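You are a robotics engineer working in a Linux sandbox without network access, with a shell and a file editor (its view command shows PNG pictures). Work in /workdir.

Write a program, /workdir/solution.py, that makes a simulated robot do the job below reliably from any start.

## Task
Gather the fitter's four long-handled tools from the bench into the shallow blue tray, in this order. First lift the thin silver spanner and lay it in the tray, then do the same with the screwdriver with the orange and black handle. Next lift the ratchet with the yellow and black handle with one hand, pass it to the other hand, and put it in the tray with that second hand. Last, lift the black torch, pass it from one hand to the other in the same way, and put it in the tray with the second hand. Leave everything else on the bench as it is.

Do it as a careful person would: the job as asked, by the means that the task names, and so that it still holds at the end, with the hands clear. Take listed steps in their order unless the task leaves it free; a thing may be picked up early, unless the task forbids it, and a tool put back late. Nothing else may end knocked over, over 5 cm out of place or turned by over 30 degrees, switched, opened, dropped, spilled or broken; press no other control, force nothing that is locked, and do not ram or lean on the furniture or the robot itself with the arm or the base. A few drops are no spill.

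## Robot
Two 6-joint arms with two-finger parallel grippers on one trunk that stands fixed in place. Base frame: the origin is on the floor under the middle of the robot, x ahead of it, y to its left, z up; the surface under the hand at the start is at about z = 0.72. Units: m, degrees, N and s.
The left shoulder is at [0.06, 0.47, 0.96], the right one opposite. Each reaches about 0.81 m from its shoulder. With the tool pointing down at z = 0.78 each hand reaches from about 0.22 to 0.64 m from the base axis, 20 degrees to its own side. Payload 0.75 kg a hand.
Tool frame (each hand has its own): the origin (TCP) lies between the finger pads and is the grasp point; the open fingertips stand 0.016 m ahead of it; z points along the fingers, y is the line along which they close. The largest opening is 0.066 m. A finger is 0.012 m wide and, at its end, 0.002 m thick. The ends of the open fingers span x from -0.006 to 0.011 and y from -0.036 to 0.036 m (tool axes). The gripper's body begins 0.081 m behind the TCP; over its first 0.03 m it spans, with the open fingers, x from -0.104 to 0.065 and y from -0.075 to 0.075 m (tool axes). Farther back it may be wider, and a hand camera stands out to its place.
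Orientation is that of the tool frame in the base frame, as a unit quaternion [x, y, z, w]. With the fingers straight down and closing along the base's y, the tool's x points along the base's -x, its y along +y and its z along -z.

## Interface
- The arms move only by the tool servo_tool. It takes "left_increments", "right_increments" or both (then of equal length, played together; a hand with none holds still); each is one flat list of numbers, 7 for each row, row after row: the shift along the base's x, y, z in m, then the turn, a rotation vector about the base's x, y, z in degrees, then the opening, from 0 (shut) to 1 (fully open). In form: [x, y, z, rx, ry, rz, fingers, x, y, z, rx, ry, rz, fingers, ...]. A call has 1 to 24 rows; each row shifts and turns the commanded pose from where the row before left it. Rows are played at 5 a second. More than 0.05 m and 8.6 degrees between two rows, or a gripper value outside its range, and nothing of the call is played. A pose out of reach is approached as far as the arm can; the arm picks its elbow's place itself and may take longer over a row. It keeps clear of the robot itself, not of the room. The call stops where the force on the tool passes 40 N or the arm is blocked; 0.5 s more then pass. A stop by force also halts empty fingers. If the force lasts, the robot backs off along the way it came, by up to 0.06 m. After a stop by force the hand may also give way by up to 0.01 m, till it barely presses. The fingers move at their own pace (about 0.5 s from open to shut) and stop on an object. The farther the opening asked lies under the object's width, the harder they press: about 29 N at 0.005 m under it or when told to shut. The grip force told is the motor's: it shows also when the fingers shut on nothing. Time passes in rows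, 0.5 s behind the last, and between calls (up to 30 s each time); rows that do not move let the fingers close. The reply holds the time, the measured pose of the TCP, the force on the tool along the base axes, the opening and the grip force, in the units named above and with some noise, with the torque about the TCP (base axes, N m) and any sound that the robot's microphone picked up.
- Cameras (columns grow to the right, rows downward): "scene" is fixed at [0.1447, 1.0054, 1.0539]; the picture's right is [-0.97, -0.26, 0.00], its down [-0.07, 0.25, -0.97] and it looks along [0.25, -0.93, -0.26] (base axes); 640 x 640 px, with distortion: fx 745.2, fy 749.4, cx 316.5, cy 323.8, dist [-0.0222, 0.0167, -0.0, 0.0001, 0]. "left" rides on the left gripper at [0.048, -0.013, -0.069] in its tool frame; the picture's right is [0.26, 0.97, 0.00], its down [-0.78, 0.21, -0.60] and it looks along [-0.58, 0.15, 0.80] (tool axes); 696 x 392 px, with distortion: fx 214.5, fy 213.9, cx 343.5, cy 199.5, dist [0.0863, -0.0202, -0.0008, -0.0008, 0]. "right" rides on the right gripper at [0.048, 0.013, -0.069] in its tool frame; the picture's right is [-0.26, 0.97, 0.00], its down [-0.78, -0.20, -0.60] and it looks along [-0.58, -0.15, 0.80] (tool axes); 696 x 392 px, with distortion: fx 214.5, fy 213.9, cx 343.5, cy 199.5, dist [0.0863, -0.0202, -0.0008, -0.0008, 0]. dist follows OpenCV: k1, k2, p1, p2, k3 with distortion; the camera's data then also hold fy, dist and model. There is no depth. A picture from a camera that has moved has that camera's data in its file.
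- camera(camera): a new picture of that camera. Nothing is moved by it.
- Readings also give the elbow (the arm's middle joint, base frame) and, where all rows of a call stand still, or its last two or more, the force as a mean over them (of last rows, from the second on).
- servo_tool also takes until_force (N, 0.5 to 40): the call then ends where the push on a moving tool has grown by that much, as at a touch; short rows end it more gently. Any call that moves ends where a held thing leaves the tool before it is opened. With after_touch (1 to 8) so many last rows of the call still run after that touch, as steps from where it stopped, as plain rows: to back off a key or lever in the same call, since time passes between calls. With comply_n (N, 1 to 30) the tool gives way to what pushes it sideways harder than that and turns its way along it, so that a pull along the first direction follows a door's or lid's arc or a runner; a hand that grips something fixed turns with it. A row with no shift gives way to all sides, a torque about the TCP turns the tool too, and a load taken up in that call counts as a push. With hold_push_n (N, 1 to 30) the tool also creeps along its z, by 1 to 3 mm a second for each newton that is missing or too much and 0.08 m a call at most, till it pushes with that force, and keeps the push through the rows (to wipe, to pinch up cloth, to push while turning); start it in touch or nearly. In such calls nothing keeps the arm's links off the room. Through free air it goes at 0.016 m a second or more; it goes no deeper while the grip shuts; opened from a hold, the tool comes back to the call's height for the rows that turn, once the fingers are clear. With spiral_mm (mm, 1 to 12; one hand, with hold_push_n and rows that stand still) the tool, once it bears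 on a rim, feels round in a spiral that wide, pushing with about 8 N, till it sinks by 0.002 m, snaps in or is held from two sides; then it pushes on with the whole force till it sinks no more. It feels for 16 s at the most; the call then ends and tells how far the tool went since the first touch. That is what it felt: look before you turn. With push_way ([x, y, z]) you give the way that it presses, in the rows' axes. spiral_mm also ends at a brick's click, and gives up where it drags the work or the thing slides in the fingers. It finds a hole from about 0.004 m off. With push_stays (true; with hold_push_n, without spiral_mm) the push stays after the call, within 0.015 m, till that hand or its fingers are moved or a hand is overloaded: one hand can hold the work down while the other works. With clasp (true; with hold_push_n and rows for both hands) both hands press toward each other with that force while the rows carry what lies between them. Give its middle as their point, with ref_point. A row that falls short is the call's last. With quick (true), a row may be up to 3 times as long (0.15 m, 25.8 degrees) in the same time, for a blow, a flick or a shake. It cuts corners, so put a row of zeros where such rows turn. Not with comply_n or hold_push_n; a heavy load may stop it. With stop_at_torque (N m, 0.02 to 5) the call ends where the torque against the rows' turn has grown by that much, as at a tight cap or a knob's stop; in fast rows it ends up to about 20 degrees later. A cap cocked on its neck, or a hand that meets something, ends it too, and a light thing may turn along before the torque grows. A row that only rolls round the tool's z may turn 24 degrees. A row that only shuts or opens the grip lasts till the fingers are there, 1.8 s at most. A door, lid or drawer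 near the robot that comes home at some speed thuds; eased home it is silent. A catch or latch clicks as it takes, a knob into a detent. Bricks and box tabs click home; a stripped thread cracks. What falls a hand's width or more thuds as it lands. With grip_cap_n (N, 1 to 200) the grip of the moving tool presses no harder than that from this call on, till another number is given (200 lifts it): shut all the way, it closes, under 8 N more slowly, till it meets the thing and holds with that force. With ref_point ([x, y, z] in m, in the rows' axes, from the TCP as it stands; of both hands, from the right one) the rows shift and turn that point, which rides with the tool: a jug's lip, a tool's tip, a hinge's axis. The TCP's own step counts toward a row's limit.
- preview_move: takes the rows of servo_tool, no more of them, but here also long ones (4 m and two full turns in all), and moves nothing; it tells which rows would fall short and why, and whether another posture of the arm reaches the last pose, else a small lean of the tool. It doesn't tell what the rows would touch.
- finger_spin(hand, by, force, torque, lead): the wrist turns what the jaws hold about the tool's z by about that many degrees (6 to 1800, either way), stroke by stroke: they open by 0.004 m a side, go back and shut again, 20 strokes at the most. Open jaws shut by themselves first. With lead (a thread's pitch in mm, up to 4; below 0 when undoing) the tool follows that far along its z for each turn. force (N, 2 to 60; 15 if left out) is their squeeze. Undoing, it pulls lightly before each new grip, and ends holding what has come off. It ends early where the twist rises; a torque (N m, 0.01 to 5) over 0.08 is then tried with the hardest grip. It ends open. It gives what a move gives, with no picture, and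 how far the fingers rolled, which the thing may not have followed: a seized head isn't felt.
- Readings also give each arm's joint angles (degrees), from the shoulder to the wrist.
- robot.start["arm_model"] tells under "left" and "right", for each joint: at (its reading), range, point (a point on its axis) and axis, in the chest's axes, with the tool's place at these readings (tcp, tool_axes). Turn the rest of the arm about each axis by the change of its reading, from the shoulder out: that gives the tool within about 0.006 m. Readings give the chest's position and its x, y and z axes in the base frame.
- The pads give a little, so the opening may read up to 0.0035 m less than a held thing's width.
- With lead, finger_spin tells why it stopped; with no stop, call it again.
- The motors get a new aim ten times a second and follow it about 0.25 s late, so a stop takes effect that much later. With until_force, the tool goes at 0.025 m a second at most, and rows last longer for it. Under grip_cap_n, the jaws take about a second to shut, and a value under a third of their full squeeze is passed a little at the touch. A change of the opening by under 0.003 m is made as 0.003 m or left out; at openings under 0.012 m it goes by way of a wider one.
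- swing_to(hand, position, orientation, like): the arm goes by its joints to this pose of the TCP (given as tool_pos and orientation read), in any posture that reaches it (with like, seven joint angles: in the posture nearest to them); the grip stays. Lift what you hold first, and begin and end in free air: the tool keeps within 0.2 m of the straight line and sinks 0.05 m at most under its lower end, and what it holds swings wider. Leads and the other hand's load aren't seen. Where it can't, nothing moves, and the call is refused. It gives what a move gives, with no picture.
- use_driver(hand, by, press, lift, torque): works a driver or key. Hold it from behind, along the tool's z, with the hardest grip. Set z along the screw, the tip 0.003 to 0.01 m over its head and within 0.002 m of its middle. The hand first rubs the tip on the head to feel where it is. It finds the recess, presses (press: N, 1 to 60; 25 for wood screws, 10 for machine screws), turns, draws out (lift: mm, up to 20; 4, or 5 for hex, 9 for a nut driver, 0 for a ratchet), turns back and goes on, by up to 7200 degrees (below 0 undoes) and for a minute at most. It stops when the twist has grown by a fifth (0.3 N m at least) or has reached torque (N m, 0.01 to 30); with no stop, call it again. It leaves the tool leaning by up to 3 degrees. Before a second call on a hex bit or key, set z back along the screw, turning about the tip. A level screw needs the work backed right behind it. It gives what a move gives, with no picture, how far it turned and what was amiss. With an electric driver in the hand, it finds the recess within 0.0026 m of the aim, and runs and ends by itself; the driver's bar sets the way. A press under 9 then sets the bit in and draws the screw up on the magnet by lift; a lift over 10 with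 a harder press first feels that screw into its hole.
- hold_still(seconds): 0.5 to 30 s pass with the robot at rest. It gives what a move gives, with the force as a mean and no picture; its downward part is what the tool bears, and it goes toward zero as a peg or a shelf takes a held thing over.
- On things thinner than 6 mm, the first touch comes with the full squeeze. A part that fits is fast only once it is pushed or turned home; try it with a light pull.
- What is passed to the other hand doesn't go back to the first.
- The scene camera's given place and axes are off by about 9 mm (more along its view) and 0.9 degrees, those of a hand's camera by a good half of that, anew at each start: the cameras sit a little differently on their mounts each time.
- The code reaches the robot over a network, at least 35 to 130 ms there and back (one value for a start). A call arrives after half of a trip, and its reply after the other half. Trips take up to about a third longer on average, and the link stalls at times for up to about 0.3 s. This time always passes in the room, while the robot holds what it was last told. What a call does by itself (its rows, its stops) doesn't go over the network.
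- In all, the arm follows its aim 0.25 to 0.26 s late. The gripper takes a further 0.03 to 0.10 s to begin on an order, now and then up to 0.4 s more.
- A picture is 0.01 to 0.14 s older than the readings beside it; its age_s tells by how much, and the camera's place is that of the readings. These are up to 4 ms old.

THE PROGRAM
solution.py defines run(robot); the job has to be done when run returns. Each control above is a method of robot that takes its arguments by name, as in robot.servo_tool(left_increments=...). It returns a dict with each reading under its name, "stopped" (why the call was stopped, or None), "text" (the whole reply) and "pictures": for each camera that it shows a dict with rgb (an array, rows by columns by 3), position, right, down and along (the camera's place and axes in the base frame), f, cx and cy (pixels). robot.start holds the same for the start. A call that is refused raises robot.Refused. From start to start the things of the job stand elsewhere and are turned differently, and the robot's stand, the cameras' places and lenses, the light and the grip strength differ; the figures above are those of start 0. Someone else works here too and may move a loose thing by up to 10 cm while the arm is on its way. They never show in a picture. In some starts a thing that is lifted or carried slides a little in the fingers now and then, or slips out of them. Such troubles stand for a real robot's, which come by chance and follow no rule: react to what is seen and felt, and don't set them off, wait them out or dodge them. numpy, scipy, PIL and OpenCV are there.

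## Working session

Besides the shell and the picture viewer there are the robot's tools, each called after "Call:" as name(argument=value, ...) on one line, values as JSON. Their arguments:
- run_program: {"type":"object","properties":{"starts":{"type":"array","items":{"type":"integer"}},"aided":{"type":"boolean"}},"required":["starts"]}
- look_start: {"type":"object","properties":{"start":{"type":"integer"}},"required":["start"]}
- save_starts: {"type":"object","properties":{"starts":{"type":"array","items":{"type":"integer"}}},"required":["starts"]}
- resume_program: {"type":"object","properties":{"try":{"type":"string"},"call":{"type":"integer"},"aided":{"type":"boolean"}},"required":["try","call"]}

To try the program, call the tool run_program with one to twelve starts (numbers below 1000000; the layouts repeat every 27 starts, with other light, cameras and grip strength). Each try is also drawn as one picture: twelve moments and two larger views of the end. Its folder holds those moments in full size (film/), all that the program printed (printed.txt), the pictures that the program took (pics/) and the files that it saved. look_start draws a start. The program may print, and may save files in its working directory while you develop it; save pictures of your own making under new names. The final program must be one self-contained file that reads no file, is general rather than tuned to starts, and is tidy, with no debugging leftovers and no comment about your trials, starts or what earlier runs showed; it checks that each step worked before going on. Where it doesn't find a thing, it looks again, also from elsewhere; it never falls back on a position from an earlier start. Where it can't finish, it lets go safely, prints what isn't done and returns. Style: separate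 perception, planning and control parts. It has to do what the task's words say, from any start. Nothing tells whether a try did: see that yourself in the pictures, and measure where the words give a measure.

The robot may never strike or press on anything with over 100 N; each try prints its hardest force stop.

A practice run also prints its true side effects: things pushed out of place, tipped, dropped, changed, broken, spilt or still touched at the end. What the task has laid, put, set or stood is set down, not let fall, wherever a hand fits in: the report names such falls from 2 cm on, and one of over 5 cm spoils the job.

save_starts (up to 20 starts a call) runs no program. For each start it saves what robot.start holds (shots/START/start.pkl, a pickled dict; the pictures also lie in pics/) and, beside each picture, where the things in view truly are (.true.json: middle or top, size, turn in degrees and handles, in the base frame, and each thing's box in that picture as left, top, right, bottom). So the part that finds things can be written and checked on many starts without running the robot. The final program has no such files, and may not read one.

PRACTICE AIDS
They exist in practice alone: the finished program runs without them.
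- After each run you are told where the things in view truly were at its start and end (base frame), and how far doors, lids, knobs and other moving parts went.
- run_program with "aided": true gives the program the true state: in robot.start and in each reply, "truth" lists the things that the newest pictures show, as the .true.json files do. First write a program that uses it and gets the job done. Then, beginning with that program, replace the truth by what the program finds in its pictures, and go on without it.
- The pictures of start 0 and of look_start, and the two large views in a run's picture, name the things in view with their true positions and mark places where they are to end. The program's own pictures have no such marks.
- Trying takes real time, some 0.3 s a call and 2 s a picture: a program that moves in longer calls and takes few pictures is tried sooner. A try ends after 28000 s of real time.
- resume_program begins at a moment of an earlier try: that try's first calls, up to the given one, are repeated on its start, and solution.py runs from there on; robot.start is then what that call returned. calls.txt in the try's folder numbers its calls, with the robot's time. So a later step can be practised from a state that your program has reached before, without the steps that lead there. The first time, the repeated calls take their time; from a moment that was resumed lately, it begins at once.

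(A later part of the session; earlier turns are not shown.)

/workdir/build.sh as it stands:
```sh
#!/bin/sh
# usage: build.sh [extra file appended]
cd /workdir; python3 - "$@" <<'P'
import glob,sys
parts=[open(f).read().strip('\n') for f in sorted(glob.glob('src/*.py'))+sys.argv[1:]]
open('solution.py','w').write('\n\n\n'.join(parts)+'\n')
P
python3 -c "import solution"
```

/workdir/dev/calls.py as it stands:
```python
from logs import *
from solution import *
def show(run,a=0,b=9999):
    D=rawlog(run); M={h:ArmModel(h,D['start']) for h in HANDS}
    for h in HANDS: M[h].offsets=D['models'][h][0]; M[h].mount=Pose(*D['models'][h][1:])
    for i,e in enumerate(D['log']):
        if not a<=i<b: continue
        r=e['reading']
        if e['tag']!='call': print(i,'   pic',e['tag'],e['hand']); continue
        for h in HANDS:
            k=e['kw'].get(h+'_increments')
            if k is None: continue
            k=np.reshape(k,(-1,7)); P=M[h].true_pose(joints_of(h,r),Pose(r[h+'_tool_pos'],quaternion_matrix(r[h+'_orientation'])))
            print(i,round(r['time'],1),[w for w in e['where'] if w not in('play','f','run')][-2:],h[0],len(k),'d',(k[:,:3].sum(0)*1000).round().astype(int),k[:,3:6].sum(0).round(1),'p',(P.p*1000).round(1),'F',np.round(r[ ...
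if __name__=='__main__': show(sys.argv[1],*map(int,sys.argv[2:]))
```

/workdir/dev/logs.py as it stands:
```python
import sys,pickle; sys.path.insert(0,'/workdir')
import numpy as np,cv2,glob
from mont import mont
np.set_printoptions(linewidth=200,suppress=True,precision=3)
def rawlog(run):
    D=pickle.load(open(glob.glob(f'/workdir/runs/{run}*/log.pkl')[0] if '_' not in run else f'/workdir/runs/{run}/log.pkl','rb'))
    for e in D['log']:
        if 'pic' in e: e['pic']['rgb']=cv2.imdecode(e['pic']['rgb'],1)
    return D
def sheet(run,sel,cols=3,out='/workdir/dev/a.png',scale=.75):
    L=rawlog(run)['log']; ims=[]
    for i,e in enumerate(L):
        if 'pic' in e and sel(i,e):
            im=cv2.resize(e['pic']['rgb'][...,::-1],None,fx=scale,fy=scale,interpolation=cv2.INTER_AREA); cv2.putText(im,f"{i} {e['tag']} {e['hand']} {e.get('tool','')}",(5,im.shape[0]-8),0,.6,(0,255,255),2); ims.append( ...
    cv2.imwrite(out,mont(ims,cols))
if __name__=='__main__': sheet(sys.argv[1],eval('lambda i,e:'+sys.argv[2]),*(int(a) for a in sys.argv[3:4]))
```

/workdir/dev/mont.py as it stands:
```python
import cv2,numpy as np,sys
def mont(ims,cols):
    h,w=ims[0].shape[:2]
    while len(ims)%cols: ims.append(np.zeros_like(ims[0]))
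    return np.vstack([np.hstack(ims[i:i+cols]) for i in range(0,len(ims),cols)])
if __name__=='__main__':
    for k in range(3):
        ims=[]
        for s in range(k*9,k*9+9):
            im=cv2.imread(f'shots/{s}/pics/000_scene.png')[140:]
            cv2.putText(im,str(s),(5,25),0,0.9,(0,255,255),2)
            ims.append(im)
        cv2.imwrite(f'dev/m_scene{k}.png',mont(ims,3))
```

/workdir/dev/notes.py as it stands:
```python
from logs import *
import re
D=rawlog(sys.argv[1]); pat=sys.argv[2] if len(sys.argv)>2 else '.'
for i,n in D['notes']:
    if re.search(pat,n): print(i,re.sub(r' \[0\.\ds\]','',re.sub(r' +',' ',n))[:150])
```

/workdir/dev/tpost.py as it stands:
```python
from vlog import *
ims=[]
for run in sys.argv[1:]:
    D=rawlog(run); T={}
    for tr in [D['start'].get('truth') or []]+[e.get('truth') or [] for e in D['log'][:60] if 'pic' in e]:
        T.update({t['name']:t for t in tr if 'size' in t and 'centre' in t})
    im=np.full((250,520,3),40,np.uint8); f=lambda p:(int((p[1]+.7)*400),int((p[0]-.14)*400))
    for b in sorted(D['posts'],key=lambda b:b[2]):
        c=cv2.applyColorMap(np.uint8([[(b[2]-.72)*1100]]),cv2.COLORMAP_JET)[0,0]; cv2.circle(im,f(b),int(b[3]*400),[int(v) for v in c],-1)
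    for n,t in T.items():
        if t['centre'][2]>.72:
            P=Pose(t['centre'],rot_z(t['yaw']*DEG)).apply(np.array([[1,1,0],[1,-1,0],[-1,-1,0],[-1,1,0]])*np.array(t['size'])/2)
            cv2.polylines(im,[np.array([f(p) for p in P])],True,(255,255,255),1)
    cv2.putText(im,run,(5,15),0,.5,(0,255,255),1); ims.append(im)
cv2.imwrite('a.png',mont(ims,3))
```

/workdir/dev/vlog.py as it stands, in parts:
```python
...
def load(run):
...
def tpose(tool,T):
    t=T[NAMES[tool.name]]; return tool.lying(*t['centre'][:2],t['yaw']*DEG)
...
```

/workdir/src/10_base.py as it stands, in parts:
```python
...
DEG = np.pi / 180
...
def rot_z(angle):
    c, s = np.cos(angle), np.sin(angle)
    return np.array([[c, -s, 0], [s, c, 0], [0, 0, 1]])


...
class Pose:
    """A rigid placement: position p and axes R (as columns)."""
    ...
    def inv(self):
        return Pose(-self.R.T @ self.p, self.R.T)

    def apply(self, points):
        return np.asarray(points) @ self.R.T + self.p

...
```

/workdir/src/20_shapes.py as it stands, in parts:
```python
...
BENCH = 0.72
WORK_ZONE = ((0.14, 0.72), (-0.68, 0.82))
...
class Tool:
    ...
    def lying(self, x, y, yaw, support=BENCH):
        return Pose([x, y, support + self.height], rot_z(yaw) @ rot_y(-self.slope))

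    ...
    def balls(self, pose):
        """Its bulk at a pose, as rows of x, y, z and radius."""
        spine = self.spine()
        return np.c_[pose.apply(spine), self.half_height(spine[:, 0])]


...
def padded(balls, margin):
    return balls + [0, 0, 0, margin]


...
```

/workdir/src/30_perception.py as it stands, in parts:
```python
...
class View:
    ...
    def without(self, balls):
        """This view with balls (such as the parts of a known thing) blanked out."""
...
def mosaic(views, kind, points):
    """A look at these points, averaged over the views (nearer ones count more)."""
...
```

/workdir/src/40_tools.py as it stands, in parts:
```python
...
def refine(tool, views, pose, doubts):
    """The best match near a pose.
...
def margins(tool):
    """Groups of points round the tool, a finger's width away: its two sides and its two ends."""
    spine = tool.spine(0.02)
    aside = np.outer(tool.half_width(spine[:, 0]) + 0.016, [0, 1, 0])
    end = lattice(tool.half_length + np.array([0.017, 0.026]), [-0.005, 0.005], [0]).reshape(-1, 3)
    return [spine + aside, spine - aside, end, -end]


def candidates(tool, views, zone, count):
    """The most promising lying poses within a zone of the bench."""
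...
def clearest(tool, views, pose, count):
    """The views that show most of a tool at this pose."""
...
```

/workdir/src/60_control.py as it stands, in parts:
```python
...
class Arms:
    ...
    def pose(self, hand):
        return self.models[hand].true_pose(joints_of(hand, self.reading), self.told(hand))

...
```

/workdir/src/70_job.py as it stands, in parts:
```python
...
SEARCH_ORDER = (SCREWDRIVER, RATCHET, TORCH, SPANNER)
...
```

Call:
run_program(starts=[18,24,3,7,14,26], aided=true)

```text
start 18: the program ran to its end; ended at 314 s after 183 calls; force stops 0; side effects: none; picture: runs/013_start18/film.png
truly, at the start (base frame, m): spanner middle [0.341, -0.318, 0.724], turned 132.0 degrees; work tray top [0.325, -0.089, 0.722], turned 180.0 degrees; cross screwdriver middle [0.279, 0.477, 0.735], turned -88.0 degrees; ratchet middle [0.33, 0.157, 0.736], turned -96.0 degrees; work tray middle [0.325, -0.089, 0.731], turned 180.0 degrees; torch middle [0.454, 0.599, 0.742], turned -131.0 degrees; cleaner spray bottle trigger middle [0.504, -0.163, 0.9], turned to -0.0 degrees (shut 0.0, open 20.0); metal sleeve middle [0.56, 0.341, 0.755], turned -90.0 degrees; rubber stamp middle [0.53, 0.461, 0.759], turned -80.0 degrees; cleaner spray bottle middle [0.52, -0.19, 0.832], turned -60.0 degrees; red-taped reject bush middle [0.58, -0.01, 0.756], turned -90.0 degrees; grooved bush middle [0.6, 0.11, 0.756], turned -90.0 degrees; oil bottle cap middle [0.53, -0.359, 0.897], turned -90.0 degrees; marker pen middle [0.655, 0.55, 0.729], turned -96.0 degrees; way oil bottle middle [0.53, -0.359, 0.811], turned -90.0 degrees; parts scale tare button middle [0.704, -0.065, 0.739], slid to -0.0 (shut 0.0, open 0.002)
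truly, at the end (base frame, m): spanner middle [0.289, -0.07, 0.728], turned -1.0 degrees; work tray top [0.325, -0.089, 0.722], turned 180.0 degrees; cross screwdriver middle [0.341, -0.1, 0.732], turned 173.0 degrees; ratchet middle [0.345, -0.039, 0.736], turned 0.0 degrees; work tray middle [0.325, -0.089, 0.731], turned 180.0 degrees; torch middle [0.29, -0.135, 0.739], turned 180.0 degrees; oil bottle cap middle [0.53, -0.359, 0.897], turned -90.0 degrees; way oil bottle middle [0.53, -0.359, 0.811], turned -90.0 degrees; cleaner spray bottle trigger middle [0.504, -0.163, 0.9], turned to -0.0 degrees (shut 0.0, open 20.0); rubber stamp middle [0.53, 0.461, 0.759], turned -80.0 degrees; cleaner spray bottle middle [0.52, -0.19, 0.832], turned -60.0 degrees; metal sleeve middle [0.56, 0.341, 0.755], turned -90.0 degrees
truly, parts that move: cleaner spray bottle trigger turns from 0 (shut) to 20 (open) degrees: -0 at the start, -0 to -0 on the way, -0 at the end; parts scale tare button slides from 0 (shut) to 2 (open) mm: -0 at the start, -0 to -0 on the way, -0 at the end; gauge plunger slides from 0 (shut) to 14 (open) mm: -0 at the start, -0 to -0 on the way, -0 at the end; press lever turns from 0 (shut) to 58 (open) degrees: -0 at the start, -0 to -0 on the way, -0 at the end; press ram slides from 0 (shut) to 19 (open) mm: 0 at the start, 0 to 0 on the way, 0 at the end
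solution.py:1905: RuntimeWarning: invalid value encountered in arccos
  _wrap(Job,'plan_grasp',lambda r,s,t,h,l:f"{t.name} {h}>{l} cost {r.cost:.1f} open {r.opening:.3f} tilt {np.arccos(-r.pose.R[2,2])/DEG:.0f}")
All four are in the tray.

start 24: the program ran to its end; ended at 237 s after 152 calls; force stops 0; side effects: none; picture: runs/013_start24/film.png
truly, at the start (base frame, m): spanner middle [0.307, -0.188, 0.724], turned 102.0 degrees; work tray top [0.466, 0.122, 0.722], turned 135.0 degrees; cross screwdriver middle [0.502, 0.375, 0.735], turned 168.0 degrees; ratchet middle [0.549, 0.299, 0.736], turned -179.0 degrees; work tray middle [0.466, 0.122, 0.731], turned 135.0 degrees; torch middle [0.354, 0.582, 0.742], turned 171.0 degrees; cleaner spray bottle trigger middle [0.604, -0.129, 0.9], turned to -0.0 degrees (shut 0.0, open 20.0); left bench drawer middle [0.445, 0.437, 0.594], slid to 0.0 (shut 0.0, open 0.34); cleaner spray bottle middle [0.62, -0.156, 0.832], turned -60.0 degrees; rubber stamp middle [0.63, 0.494, 0.759], turned -80.0 degrees
truly, at the end (base frame, m): spanner middle [0.307, -0.188, 0.724], turned 102.0 degrees; work tray top [0.466, 0.122, 0.722], turned 135.0 degrees; cross screwdriver middle [0.502, 0.375, 0.735], turned 168.0 degrees; ratchet middle [0.549, 0.299, 0.736], turned -179.0 degrees; work tray middle [0.466, 0.122, 0.731], turned 135.0 degrees; torch middle [0.37, 0.584, 0.742], turned 170.0 degrees; oil bottle cap middle [0.63, -0.326, 0.897], turned -90.0 degrees; way oil bottle middle [0.63, -0.326, 0.811], turned -90.0 degrees; cleaner spray bottle trigger middle [0.604, -0.129, 0.9], turned to -0.0 degrees (shut 0.0, open 20.0)
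truly, parts that move: cleaner spray bottle trigger turns from 0 (shut) to 20 (open) degrees: -0 at the start, -0 to -0 on the way, -0 at the end; left bench drawer slides from 0 (shut) to 340 (open) mm: 0 at the start, 0 to 0 on the way, 0 at the end; press lever turns from 0 (shut) to 58 (open) degrees: -0 at the start, -0 to -0 on the way, -0 at the end; right bench drawer slides from 0 (shut) to 340 (open) mm: 0 at the start, 0 to 0 on the way, 0 at the end; parts scale tare button slides from 0 (shut) to 2 (open) mm: -0 at the start, -0 to -0 on the way, -0 at the end; gauge plunger slides from 0 (shut) to 14 (open) mm: -0 at the start, -0 to -0 on the way, -0 at the end
The spanner: the fingers met something on the way down.
The spanner: the fingers met something on the way down.
The spanner: the fingers met something on the way down.
The spanner: the fingers met something on the way down.
The spanner: the fingers met something on the way down.
The spanner: the fingers met something on the way down.
The spanner: the fingers met something on the way down.
The spanner: it isn't where it was expected.
Stopped: the spanner couldn't be put in the tray.
Not in the tray: spanner, screwdriver, ratchet, torch.

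start 3: the program ran to its end; ended at 419 s after 240 calls; force stops 0; side effects: none; picture: runs/013_start3/film.png
truly, at the start (base frame, m): spanner middle [0.254, -0.433, 0.724], turned 89.0 degrees; work tray top [0.347, -0.151, 0.722], turned 3.0 degrees; cross screwdriver middle [0.419, 0.339, 0.735], turned 98.0 degrees; ratchet middle [0.34, 0.033, 0.736], turned -51.0 degrees; work tray middle [0.347, -0.151, 0.731], turned 3.0 degrees; torch middle [0.262, 0.436, 0.742], turned -62.0 degrees; cleaner spray bottle trigger middle [0.463, -0.283, 0.9], turned to -0.0 degrees (shut 0.0, open 20.0); cleaner spray bottle middle [0.479, -0.31, 0.832], turned -60.0 degrees; metal sleeve middle [0.519, 0.22, 0.755], turned -90.0 degrees; red-taped reject bush middle [0.58, -0.01, 0.756], turned -90.0 degrees; way oil bottle middle [0.489, -0.48, 0.811], turned -90.0 degrees; grooved bush middle [0.6, 0.11, 0.756], turned -90.0 degrees; rubber stamp middle [0.489, 0.34, 0.759], turned -80.0 degrees; gauge plunger middle [0.775, -0.25, 0.901], slid to -0.0 (shut 0.0, open 0.014); parts scale tare button middle [0.704, -0.065, 0.739], slid to -0.0 (shut 0.0, open 0.002)
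truly, at the end (base frame, m): spanner middle [0.307, -0.136, 0.728], turned 2.0 degrees; work tray top [0.343, -0.153, 0.722], turned 3.0 degrees; cross screwdriver middle [0.326, -0.163, 0.732], turned 9.0 degrees; ratchet middle [0.368, -0.118, 0.741], turned -1.0 degrees; work tray middle [0.343, -0.153, 0.731], turned 3.0 degrees; torch middle [0.386, -0.202, 0.739], turned 2.0 degrees; cleaner spray bottle trigger middle [0.463, -0.283, 0.9], turned to -0.0 degrees (shut 0.0, open 20.0); oil bottle cap middle [0.489, -0.48, 0.897], turned -90.0 degrees; cleaner spray bottle middle [0.479, -0.31, 0.832], turned -60.0 degrees; way oil bottle middle [0.489, -0.48, 0.811], turned -90.0 degrees; rubber stamp middle [0.489, 0.34, 0.759], turned -80.0 degrees; metal sleeve middle [0.519, 0.22, 0.755], turned -90.0 degrees
truly, parts that move: cleaner spray bottle trigger turns from 0 (shut) to 20 (open) degrees: -0 at the start, -0 to -0 on the way, -0 at the end; gauge plunger slides from 0 (shut) to 14 (open) mm: -0 at the start, -0 to -0 on the way, -0 at the end; parts scale tare button slides from 0 (shut) to 2 (open) mm: -0 at the start, -0 to -0 on the way, -0 at the end; press ram slides from 0 (shut) to 19 (open) mm: 0 at the start, 0 to 0 on the way, 0 at the end; press lever turns from 0 (shut) to 58 (open) degrees: -0 at the start, -0 to -0 on the way, -0 at the end; right bench drawer slides from 0 (shut) to 340 (open) mm: 0 at the start, 0 to 0 on the way, 0 at the end
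The spanner: the arm fell short.
The spanner: a move was stopped (stopped in row 4 (right hand): the held thing left the tool; the commanded pose is now the measured one).
The ratchet: it has been moved.
All four are in the tray.

start 7: the program ran to its end; ended at 308 s after 196 calls; force stops 0; side effects: none; picture: runs/013_start7/film.png
truly, at the start (base frame, m): spanner middle [0.291, -0.347, 0.724], turned -168.0 degrees; work tray top [0.301, -0.062, 0.722], turned -14.0 degrees; cross screwdriver middle [0.38, 0.356, 0.735], turned 0.0 degrees; ratchet middle [0.429, 0.195, 0.736], turned 10.0 degrees; work tray middle [0.301, -0.062, 0.731], turned -14.0 degrees; torch middle [0.39, 0.615, 0.742], turned 52.0 degrees; rubber stamp middle [0.53, 0.446, 0.759], turned -80.0 degrees; metal sleeve middle [0.56, 0.326, 0.755], turned -90.0 degrees; cleaner spray bottle trigger middle [0.504, -0.178, 0.9], turned to -0.0 degrees (shut 0.0, open 20.0); marker pen middle [0.655, 0.5, 0.729], turned -96.0 degrees; cleaner spray bottle middle [0.52, -0.205, 0.832], turned -60.0 degrees; red-taped reject bush middle [0.58, -0.06, 0.756], turned -90.0 degrees; grooved bush middle [0.6, 0.06, 0.756], turned -90.0 degrees
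truly, at the end (base frame, m): spanner middle [0.325, -0.084, 0.728], turned 173.0 degrees; work tray top [0.302, -0.066, 0.722], turned -14.0 degrees; cross screwdriver middle [0.287, -0.055, 0.739], turned -12.0 degrees; ratchet middle [0.265, -0.103, 0.739], turned 168.0 degrees; work tray middle [0.302, -0.066, 0.731], turned -14.0 degrees; torch middle [0.341, -0.035, 0.739], turned -10.0 degrees; oil bottle cap middle [0.53, -0.374, 0.897], turned -90.0 degrees; cleaner spray bottle trigger middle [0.504, -0.178, 0.9], turned to -0.0 degrees (shut 0.0, open 20.0); way oil bottle middle [0.53, -0.374, 0.811], turned -90.0 degrees; rubber stamp middle [0.53, 0.446, 0.759], turned -80.0 degrees; cleaner spray bottle middle [0.52, -0.205, 0.832], turned -60.0 degrees; metal sleeve middle [0.56, 0.326, 0.755], turned -90.0 degrees
truly, parts that move: cleaner spray bottle trigger turns from 0 (shut) to 20 (open) degrees: -0 at the start, -0 to -0 on the way, -0 at the end; gauge plunger slides from 0 (shut) to 14 (open) mm: -0 at the start, -0 to -0 on the way, -0 at the end; parts scale tare button slides from 0 (shut) to 2 (open) mm: -0 at the start, -0 to -0 on the way, -0 at the end; press ram slides from 0 (shut) to 19 (open) mm: 0 at the start, 0 to 0 on the way, 0 at the end; press lever turns from 0 (shut) to 58 (open) degrees: -0 at the start, -0 to -0 on the way, -0 at the end; right bench drawer slides from 0 (shut) to 340 (open) mm: 0 at the start, 0 to 0 on the way, 0 at the end; left bench drawer slides from 0 (shut) to 340 (open) mm: 0 at the start, 0 to 0 on the way, 0 at the end
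The torch: it isn't where it was expected.
All four are in the tray.

start 14: the program ran to its end; ended at 328 s after 190 calls; force stops 0; side effects: none; picture: runs/013_start14/film.png
truly, at the start (base frame, m): spanner middle [0.418, -0.45, 0.724], turned 85.0 degrees; work tray top [0.314, -0.166, 0.722], turned 111.0 degrees; cross screwdriver middle [0.456, 0.376, 0.735], turned 111.0 degrees; ratchet middle [0.397, 0.177, 0.736], turned -171.0 degrees; work tray middle [0.314, -0.166, 0.731], turned 111.0 degrees; torch middle [0.33, 0.458, 0.742], turned 76.0 degrees; cleaner spray bottle trigger middle [0.52, -0.283, 0.9], turned to -0.0 degrees (shut 0.0, open 20.0); cleaner spray bottle middle [0.536, -0.31, 0.832], turned -60.0 degrees; metal sleeve middle [0.576, 0.22, 0.755], turned -90.0 degrees; red-taped reject bush middle [0.63, -0.01, 0.756], turned -90.0 degrees; rubber stamp middle [0.546, 0.34, 0.759], turned -80.0 degrees; oil bottle cap middle [0.546, -0.48, 0.897], turned -90.0 degrees; grooved bush middle [0.65, 0.11, 0.756], turned -90.0 degrees
truly, at the end (base frame, m): spanner middle [0.293, -0.207, 0.728], turned 109.0 degrees; work tray top [0.305, -0.172, 0.722], turned 109.0 degrees; cross screwdriver middle [0.311, -0.19, 0.732], turned 110.0 degrees; ratchet middle [0.257, -0.185, 0.736], turned -71.0 degrees; work tray middle [0.305, -0.172, 0.731], turned 109.0 degrees; torch middle [0.329, -0.125, 0.739], turned 111.0 degrees; cleaner spray bottle trigger middle [0.52, -0.283, 0.9], turned to -0.0 degrees (shut 0.0, open 20.0); oil bottle cap middle [0.546, -0.48, 0.897], turned -90.0 degrees; cleaner spray bottle middle [0.536, -0.31, 0.832], turned -60.0 degrees; way oil bottle middle [0.546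, -0.48, 0.811], turned -90.0 degrees; rubber stamp middle [0.546, 0.34, 0.759], turned -80.0 degrees; metal sleeve middle [0.576, 0.22, 0.755], turned -90.0 degrees
truly, parts that move: cleaner spray bottle trigger turns from 0 (shut) to 20 (open) degrees: -0 at the start, -0 to -0 on the way, -0 at the end; gauge plunger slides from 0 (shut) to 14 (open) mm: -0 at the start, -0 to -0 on the way, -0 at the end; press lever turns from 0 (shut) to 58 (open) degrees: -0 at the start, -0 to -0 on the way, -0 at the end; press ram slides from 0 (shut) to 19 (open) mm: 0 at the start, 0 to 0 on the way, 0 at the end; right bench drawer slides from 0 (shut) to 340 (open) mm: 0 at the start, 0 to 0 on the way, 0 at the end; parts scale tare button slides from 0 (shut) to 2 (open) mm: -0 at the start, -0 to -0 on the way, -0 at the end; left bench drawer slides from 0 (shut) to 340 (open) mm: 0 at the start, 0 to 0 on the way, 0 at the end
solution.py:1905: RuntimeWarning: invalid value encountered in arccos
  _wrap(Job,'plan_grasp',lambda r,s,t,h,l:f"{t.name} {h}>{l} cost {r.cost:.1f} open {r.opening:.3f} tilt {np.arccos(-r.pose.R[2,2])/DEG:.0f}")
All four are in the tray.

start 26: the program ran to its end; ended at 325 s after 193 calls; force stops 0; side effects: none; picture: runs/013_start26/film.png
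truly, at the start (base frame, m): spanner middle [0.476, -0.45, 0.724], turned -108.0 degrees; work tray top [0.449, -0.166, 0.722], turned -90.0 degrees; cross screwdriver middle [0.408, 0.193, 0.735], turned -178.0 degrees; ratchet middle [0.441, 0.058, 0.736], turned 5.0 degrees; work tray middle [0.449, -0.166, 0.731], turned -90.0 degrees; torch middle [0.358, 0.312, 0.742], turned 55.0 degrees; cleaner spray bottle trigger middle [0.604, -0.299, 0.9], turned to -0.0 degrees (shut 0.0, open 20.0); cleaner spray bottle middle [0.62, -0.326, 0.832], turned -60.0 degrees; oil bottle cap middle [0.63, -0.496, 0.897], turned -90.0 degrees; metal sleeve middle [0.66, 0.204, 0.755], turned -90.0 degrees; red-taped reject bush middle [0.68, -0.06, 0.756], turned -90.0 degrees; way oil bottle middle [0.63, -0.496, 0.811], turned -90.0 degrees; rubber stamp middle [0.63, 0.324, 0.759], turned -80.0 degrees; grooved bush middle [0.7, 0.06, 0.756], turned -90.0 degrees
truly, at the end (base frame, m): spanner middle [0.419, -0.196, 0.728], turned 88.0 degrees; cross screwdriver middle [0.448, -0.183, 0.732], turned 84.0 degrees; ratchet middle [0.393, -0.145, 0.736], turned 90.0 degrees; work tray middle [0.444, -0.167, 0.731], turned -91.0 degrees; torch middle [0.488, -0.136, 0.739], turned 85.0 degrees; cleaner spray bottle trigger middle [0.604, -0.299, 0.9], turned to -0.0 degrees (shut 0.0, open 20.0); oil bottle cap middle [0.63, -0.496, 0.897], turned -90.0 degrees; cleaner spray bottle middle [0.62, -0.326, 0.832], turned -60.0 degrees; way oil bottle middle [0.63, -0.496, 0.811], turned -90.0 degrees
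truly, parts that move: cleaner spray bottle trigger turns from 0 (shut) to 20 (open) degrees: -0 at the start, -0 to -0 on the way, -0 at the end; press lever turns from 0 (shut) to 58 (open) degrees: -0 at the start, -0 to -0 on the way, -0 at the end; left bench drawer slides from 0 (shut) to 340 (open) mm: 0 at the start, 0 to 0 on the way, 0 at the end; right bench drawer slides from 0 (shut) to 340 (open) mm: 0 at the start, 0 to 0 on the way, 0 at the end; parts scale tare button slides from 0 (shut) to 2 (open) mm: -0 at the start, -0 to -0 on the way, -0 at the end; gauge plunger slides from 0 (shut) to 14 (open) mm: -0 at the start, -0 to -0 on the way, -0 at the end; press ram slides from 0 (shut) to 19 (open) mm: 0 at the start, 0 to 0 on the way, 0 at the end
The ratchet: it has been moved.
All four are in the tray.
```

```bash
cd /workdir/dev; sed -i 's/np.arccos(-r.pose.R\[2,2\])/np.arccos(min(1,-r.pose.R[2,2]))/g' spy.py
python3 notes.py 013_start24 | head -24; python3 calls.py 013_start24 42 56 | cut -c1-200; python3 tpost.py 013_start{18,24,3,7,14,26}
```

```text
12 locate_fingertips 0.86
12 locate_fingertips 0.84
12 calibrate {'left': 3, 'right': 2} [0.473 0.126 0.72 ] 136.0
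12 find_posts 55
38 calibrate {'left': 8, 'right': 7} [0.473 0.127 0.72 ] 135.3 [1.7s]
38 search_tool screwdriver 20 0.57/1.00 at [0.506 0.38 0.732] 168
38 search_tool ratchet 20 0.62/1.00 at [0.554 0.3 0.732] -175
38 search_tool torch 20 0.41/1.00 at [0.346 0.575 0.739] -4
38 search_tool spanner 20 0.47/0.97 at [0.278 0.697 0.724] -90
38 find_posts 424
38 ==== spanner
38 plan_laying spanner left cost 47.2 at [31. 15. 6.] tilt 0
38 plan_grasp spanner left>left cost 0.4 open 0.038 tilt 0
38 plan_laying spanner right cost 113708.3 at [ 0. 21. 6.] tilt 49
38 plan_grasp spanner right>right cost 113630.3 open 0.038 tilt 24
40 search_tool spanner 1 0.40/0.65 at [0.355 0.603 0.724] -11
42 search_tool spanner 1 0.67/0.75 at [0.326 0.601 0.724] -11
44 search_tool spanner 1 0.64/0.76 at [0.326 0.602 0.724] -11
44 plan_laying spanner left cost 50.6 at [31. 15. 6.] tilt 0
44 plan_grasp spanner left>left cost 3.7 open 0.030 tilt 11
46 still_there spanner True 0.42/0.67 at [0.332 0.601 0.742] -13
49 close_in left short 12.5 off [ 4. -3. -13.]
49 >>>> The spanner: the fingers met something on the way down.
52 plan_laying spanner left cost 50.5 at [31. 15. 6.] tilt 0
42 86.1 ['travel', 'follow'] l 2 d [-26  -4   3] [-0.7 -1.1 -2.5] p [388.8 587.3 849.1] F [16  5 -4] o 0.0655 q [  18   13  117    2   52 -150] 
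43    pic inspect left
44 89.0 ['travel', 'follow'] l 6 d [-68  14 -41] [ -3.3 -12.3  -1.6] p [320.7 603.  811.2] F [12  7 -6] o 0.0296 q [  31    6  139  -17   28 -120] 
45    pic confirm left
46 90.4 ['lift', 'close_in'] l 3 d [  9  -3 -39] [-0.   0.3 -0.3] p [328.9 603.5 779.3] F [-4  0  6] o 0.0296 q [  30   13  139  -22   20 -114] 
47 92.1 ['lift', 'close_in'] l 4 d [  3  -3 -21] [-0.7  1.3 -0.2] p [332.7 602.7 771.3] F [3 1 4] o 0.03 q [  30   15  138  -25   19 -113] stopped in row 4 (left hand): the force on the tool changed b
48 93.5 ['lift', 'close_in'] l 3 d [ -1  -2 -13] [-0.5  1.3 -0.3] p [333.9 602.9 771.1] F [-3 -1  4] o 0.0296 q [  30   15  138  -25   19 -112] stopped in row 3 (left hand): the force on the tool chan
49 95.3 ['withdraw', 'follow'] l 6 d [-14   4  58] [0.3 0.2 0.3] p [318.3 604.  823.9] F [ 5  2 -9] o 0.0296 q [  32    3  139  -16   30 -120] 
50 96.5 ['rise', 'follow'] l 2 d [ 0  1 21] [0.1 0.1 0.1] p [314.9 602.9 843.3] F [ -2   0 -12] o 0.0296 q [  32   -1  138  -13   35 -124] 
51 97.5 ['rise', 'follow'] r 2 d [0 0 0] [-0.  0. -0.] p [ 267.5 -393.1 1004.6] F [ 0 -1  0] o 0.0655 q [ 21 -25 126  -3  79   2] 
52 100.2 ['travel', 'follow'] l 6 d [ 74 -16  14] [ 3.7 11.3  0.3] p [391.8 590.4 863.9] F [-14  -4   0] o 0.0655 q [  18   10  118    2   51 -149] 
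53    pic inspect left
54 101.9 ['travel', 'follow'] l 2 d [ 6 -3 -7] [-0.6  1.3  0.1] p [397.4 587.8 857.6] F [-15  -4  -1] o 0.0655 q [  18   12  116    2   52 -149] 
55    pic inspect left
```

View /workdir/dev/a.png

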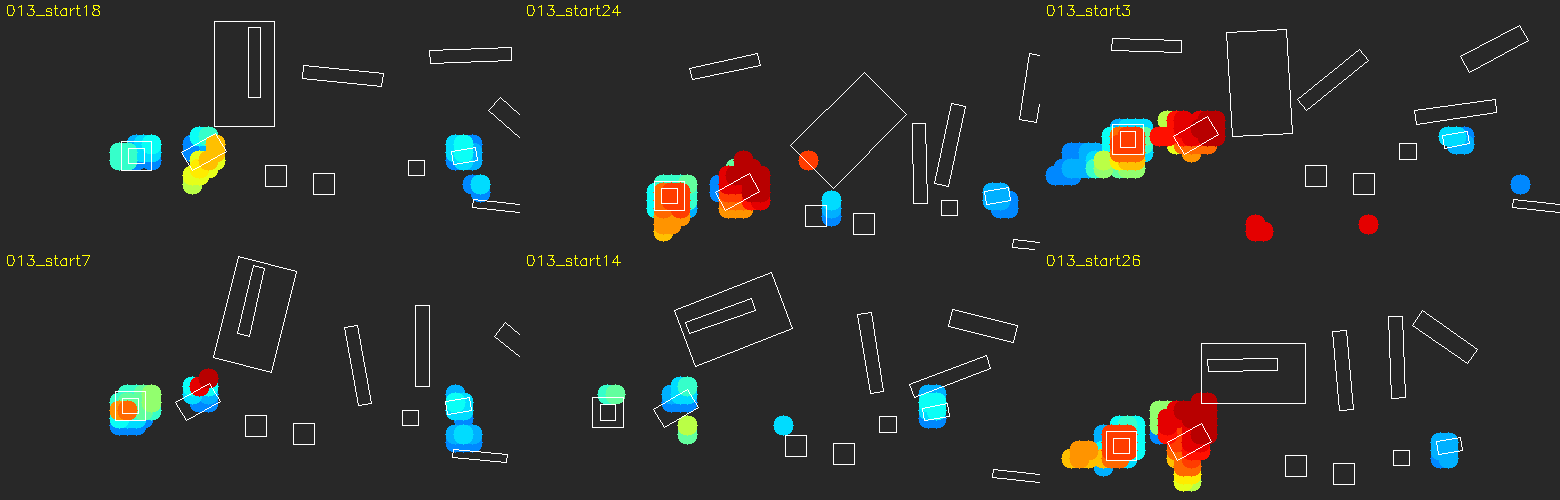

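```bash
cd /workdir/dev; python3 logs.py 013_start24 "i in (2,5,8,11,7,41)" 3
```

```text
(no output)
```

View /workdir/dev/a.png

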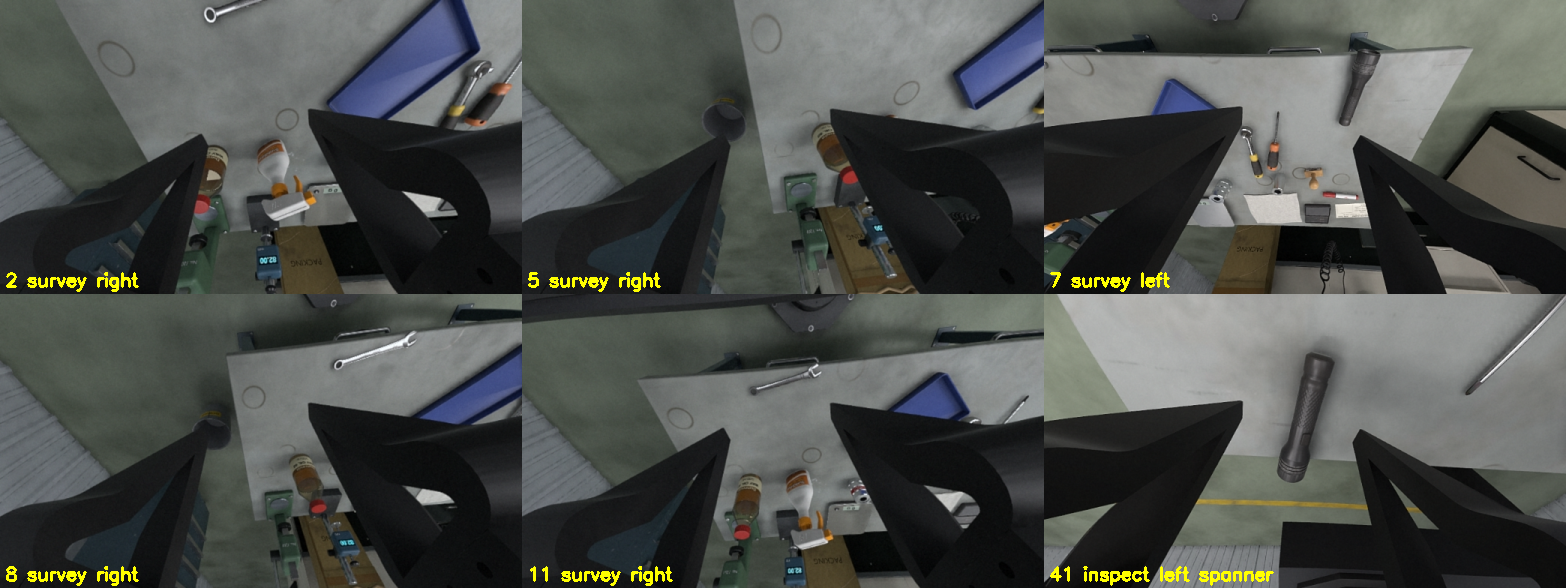

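```bash
cd /workdir; ./build.sh; cd dev; cat > tglob.py <<'P'
from vlog import *
def gauge(D,tray,T):
    t=T['work tray']; y=t['yaw']*DEG; y+=np.pi*(np.cos(y-tray.yaw)<0); return tray@Pose([*t['centre'][:2],BENCH],rot_z(y)).inv()
def surveys(E):
    S=[]
    for e in E:
        if e['tag'] not in('survey','tray_views'): break
        S.append(e)
    return S
if __name__=='__main__':
  for run in sys.argv[2:]:
    D,M,E,tray=load(run); S=surveys(E); V=[e['view'] for e in S]; T=S[-1]['T']
    for tool in SEARCH_ORDER:
        tp=tpose(tool,T)
        if tool.name in sys.argv[1]:
            G=candidates(tool,V,WORK_ZONE,5); out=[]
            for g in G+[tp,tool.lying(*tp.p[:2],tp.yaw+np.pi)]:
                near=clearest(tool,V,g,2); s=refine(tool,near,g,(.006,.006,4*DEG)); c=np.nan_to_num(mosaic(near,'busy',s.pose.apply(np.concatenate(margins(tool)))),nan=.3).mean()
                ok=np.linalg.norm(s.pose.p-tp.p)<.025; fl=np.cos(s.pose.yaw-tp.yaw)<0
                out.append(f"{('F' if fl else 'T') if ok else '(%.2f,%.2f)'%tuple(s.pose.p[:2])}{s.agreement:.2f}/{s.seen:.2f}/{c:.2f}")
            print(run[4:],tool.name[:5],' '.join(out[:5]),'|',' '.join(out[5:]))
        V=[v.without(padded(tool.balls(tp),.006)) for v in V]
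P
python3 tglob.py spanner,torch 011_start0 013_start{18,24,3,7,14,26} 009_start13
```

```text
start0 torch F0.39/1.00/0.22 (0.57,0.74)0.27/0.93/0.25 (0.12,0.43)0.40/0.59/0.83 (0.16,0.22)0.15/0.98/0.44 (0.14,0.08)0.21/0.94/0.74 | T0.57/1.00/0.14 F0.39/1.00/0.29
start0 spann T0.50/1.00/0.06 (0.44,0.48)0.49/0.43/0.13 (0.48,0.10)0.49/0.37/0.20 (0.23,0.51)0.29/1.00/0.29 (0.45,0.50)0.52/0.39/0.14 | T0.50/1.00/0.06 F0.51/1.00/0.07
start18 torch T0.57/0.94/0.25 (0.70,0.74)0.28/0.27/0.33 (0.17,0.22)0.04/0.85/0.56 (0.13,0.01)0.24/0.76/0.68 (0.14,0.23)0.23/0.86/0.74 | T0.57/0.94/0.24 F0.38/0.91/0.27
start18 spann T0.52/1.00/0.01 (0.66,0.29)0.56/1.00/0.27 (0.47,0.58)0.56/0.41/0.17 (0.66,0.25)0.56/1.00/0.22 (0.69,0.74)0.49/0.32/0.16 | T0.60/0.94/0.01 F0.59/0.95/0.01
start24 torch (0.13,0.29)0.46/0.45/0.49 (0.13,0.30)0.46/0.46/0.52 F0.41/1.00/0.38 (0.26,0.54)0.34/1.00/0.32 (0.13,0.38)0.42/0.50/0.65 | T0.48/1.00/0.39 F0.41/1.00/0.43
start24 spann (0.28,0.71)0.40/0.84/0.10 (0.17,0.61)0.41/0.51/0.23 (0.17,0.49)0.20/0.82/0.34 F0.58/1.00/0.21 (0.17,0.47)0.18/0.81/0.30 | T0.58/1.00/0.22 F0.58/1.00/0.21
start3 torch T0.56/1.00/0.17 (0.14,-0.53)0.35/0.45/0.71 (0.71,-0.24)0.31/1.00/0.45 (0.14,-0.27)0.51/0.50/0.74 (0.14,0.00)0.25/0.89/0.74 | T0.56/1.00/0.17 F0.38/1.00/0.29
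start3 spann T0.60/1.00/0.02 (0.24,0.43)0.60/0.39/0.16 (0.69,0.74)0.46/0.30/0.14 (0.66,0.30)0.57/0.94/0.18 (0.66,0.27)0.55/1.00/0.20 | T0.61/1.00/0.02 F0.55/1.00/0.02
start7 torch (0.69,0.69)0.49/0.40/0.42 F0.37/1.00/0.34 (0.15,-0.17)0.29/0.87/0.62 (0.67,-0.67)0.32/0.35/0.39 (0.14,0.08)0.19/0.89/0.43 | T0.49/1.00/0.24 F0.37/1.00/0.36
start7 spann T0.68/0.96/0.07 (0.41,0.61)0.57/0.39/0.16 (0.66,0.25)0.52/1.00/0.19 (0.70,0.72)0.65/0.40/0.52 (0.67,-0.67)0.47/0.41/0.44 | T0.61/0.95/0.16 F0.65/0.93/0.11
start14 torch F0.36/1.00/0.20 (0.71,0.73)0.22/0.28/0.27 (0.21,0.10)0.57/0.59/0.29 (0.21,-0.25)0.21/0.83/0.38 (0.21,0.00)0.04/1.00/0.34 | T0.56/1.00/0.11 F0.37/1.00/0.21
start14 spann F0.60/1.00/0.06 (0.45,0.37)0.70/0.40/0.23 (0.70,0.73)0.46/0.31/0.13 (0.70,0.30)0.53/1.00/0.28 (0.69,0.53)0.54/1.00/0.31 | T0.59/1.00/0.07 F0.61/1.00/0.08
start26 torch (0.26,-0.12)0.40/0.96/0.24 T0.59/1.00/0.23 (0.13,-0.15)0.09/0.46/0.51 (0.16,0.47)0.51/0.38/0.51 (0.15,0.43)0.54/0.40/0.50 | T0.58/1.00/0.24 F0.37/1.00/0.40
start26 spann T0.49/1.00/0.07 (0.37,0.30)0.73/0.40/0.36 (0.29,0.59)0.44/1.00/0.12 (0.46,0.05)0.64/0.40/0.25 (0.43,0.18)0.63/0.40/0.20 | T0.49/1.00/0.03 F0.51/1.00/0.12
start13 torch T0.59/1.00/0.28 (0.15,0.07)0.22/0.50/0.39 (0.15,0.13)0.21/0.84/0.37 (0.21,0.01)0.28/0.82/0.57 (0.15,-0.06)0.27/0.42/0.44 | T0.59/1.00/0.28 F0.39/1.00/0.40
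start13 spann T0.63/0.99/0.11 (0.71,0.16)0.57/1.00/0.49 (0.23,0.46)0.16/1.00/0.13 (0.23,0.39)0.17/0.98/0.17 (0.52,-0.51)0.27/1.00/0.37 | T0.63/0.99/0.11 F0.64/0.99/0.11
```

```bash
cd /workdir; ls; wc -l src/*.py; cat build.sh
```

```text
build.sh
dev
pics
runs
shots
solution.py
src
start0
  152 src/10_base.py
  156 src/20_shapes.py
  414 src/30_perception.py
  189 src/40_tools.py
  441 src/50_planning.py
  122 src/60_control.py
  381 src/70_job.py
 1855 total
#!/bin/sh
# usage: build.sh [extra file appended]
cd /workdir; python3 - "$@" <<'P'
import glob,sys
parts=[open(f).read().strip('\n') for f in sorted(glob.glob('src/*.py'))+sys.argv[1:]]
open('solution.py','w').write('\n\n\n'.join(parts)+'\n')
P
python3 -c "import solution"
```

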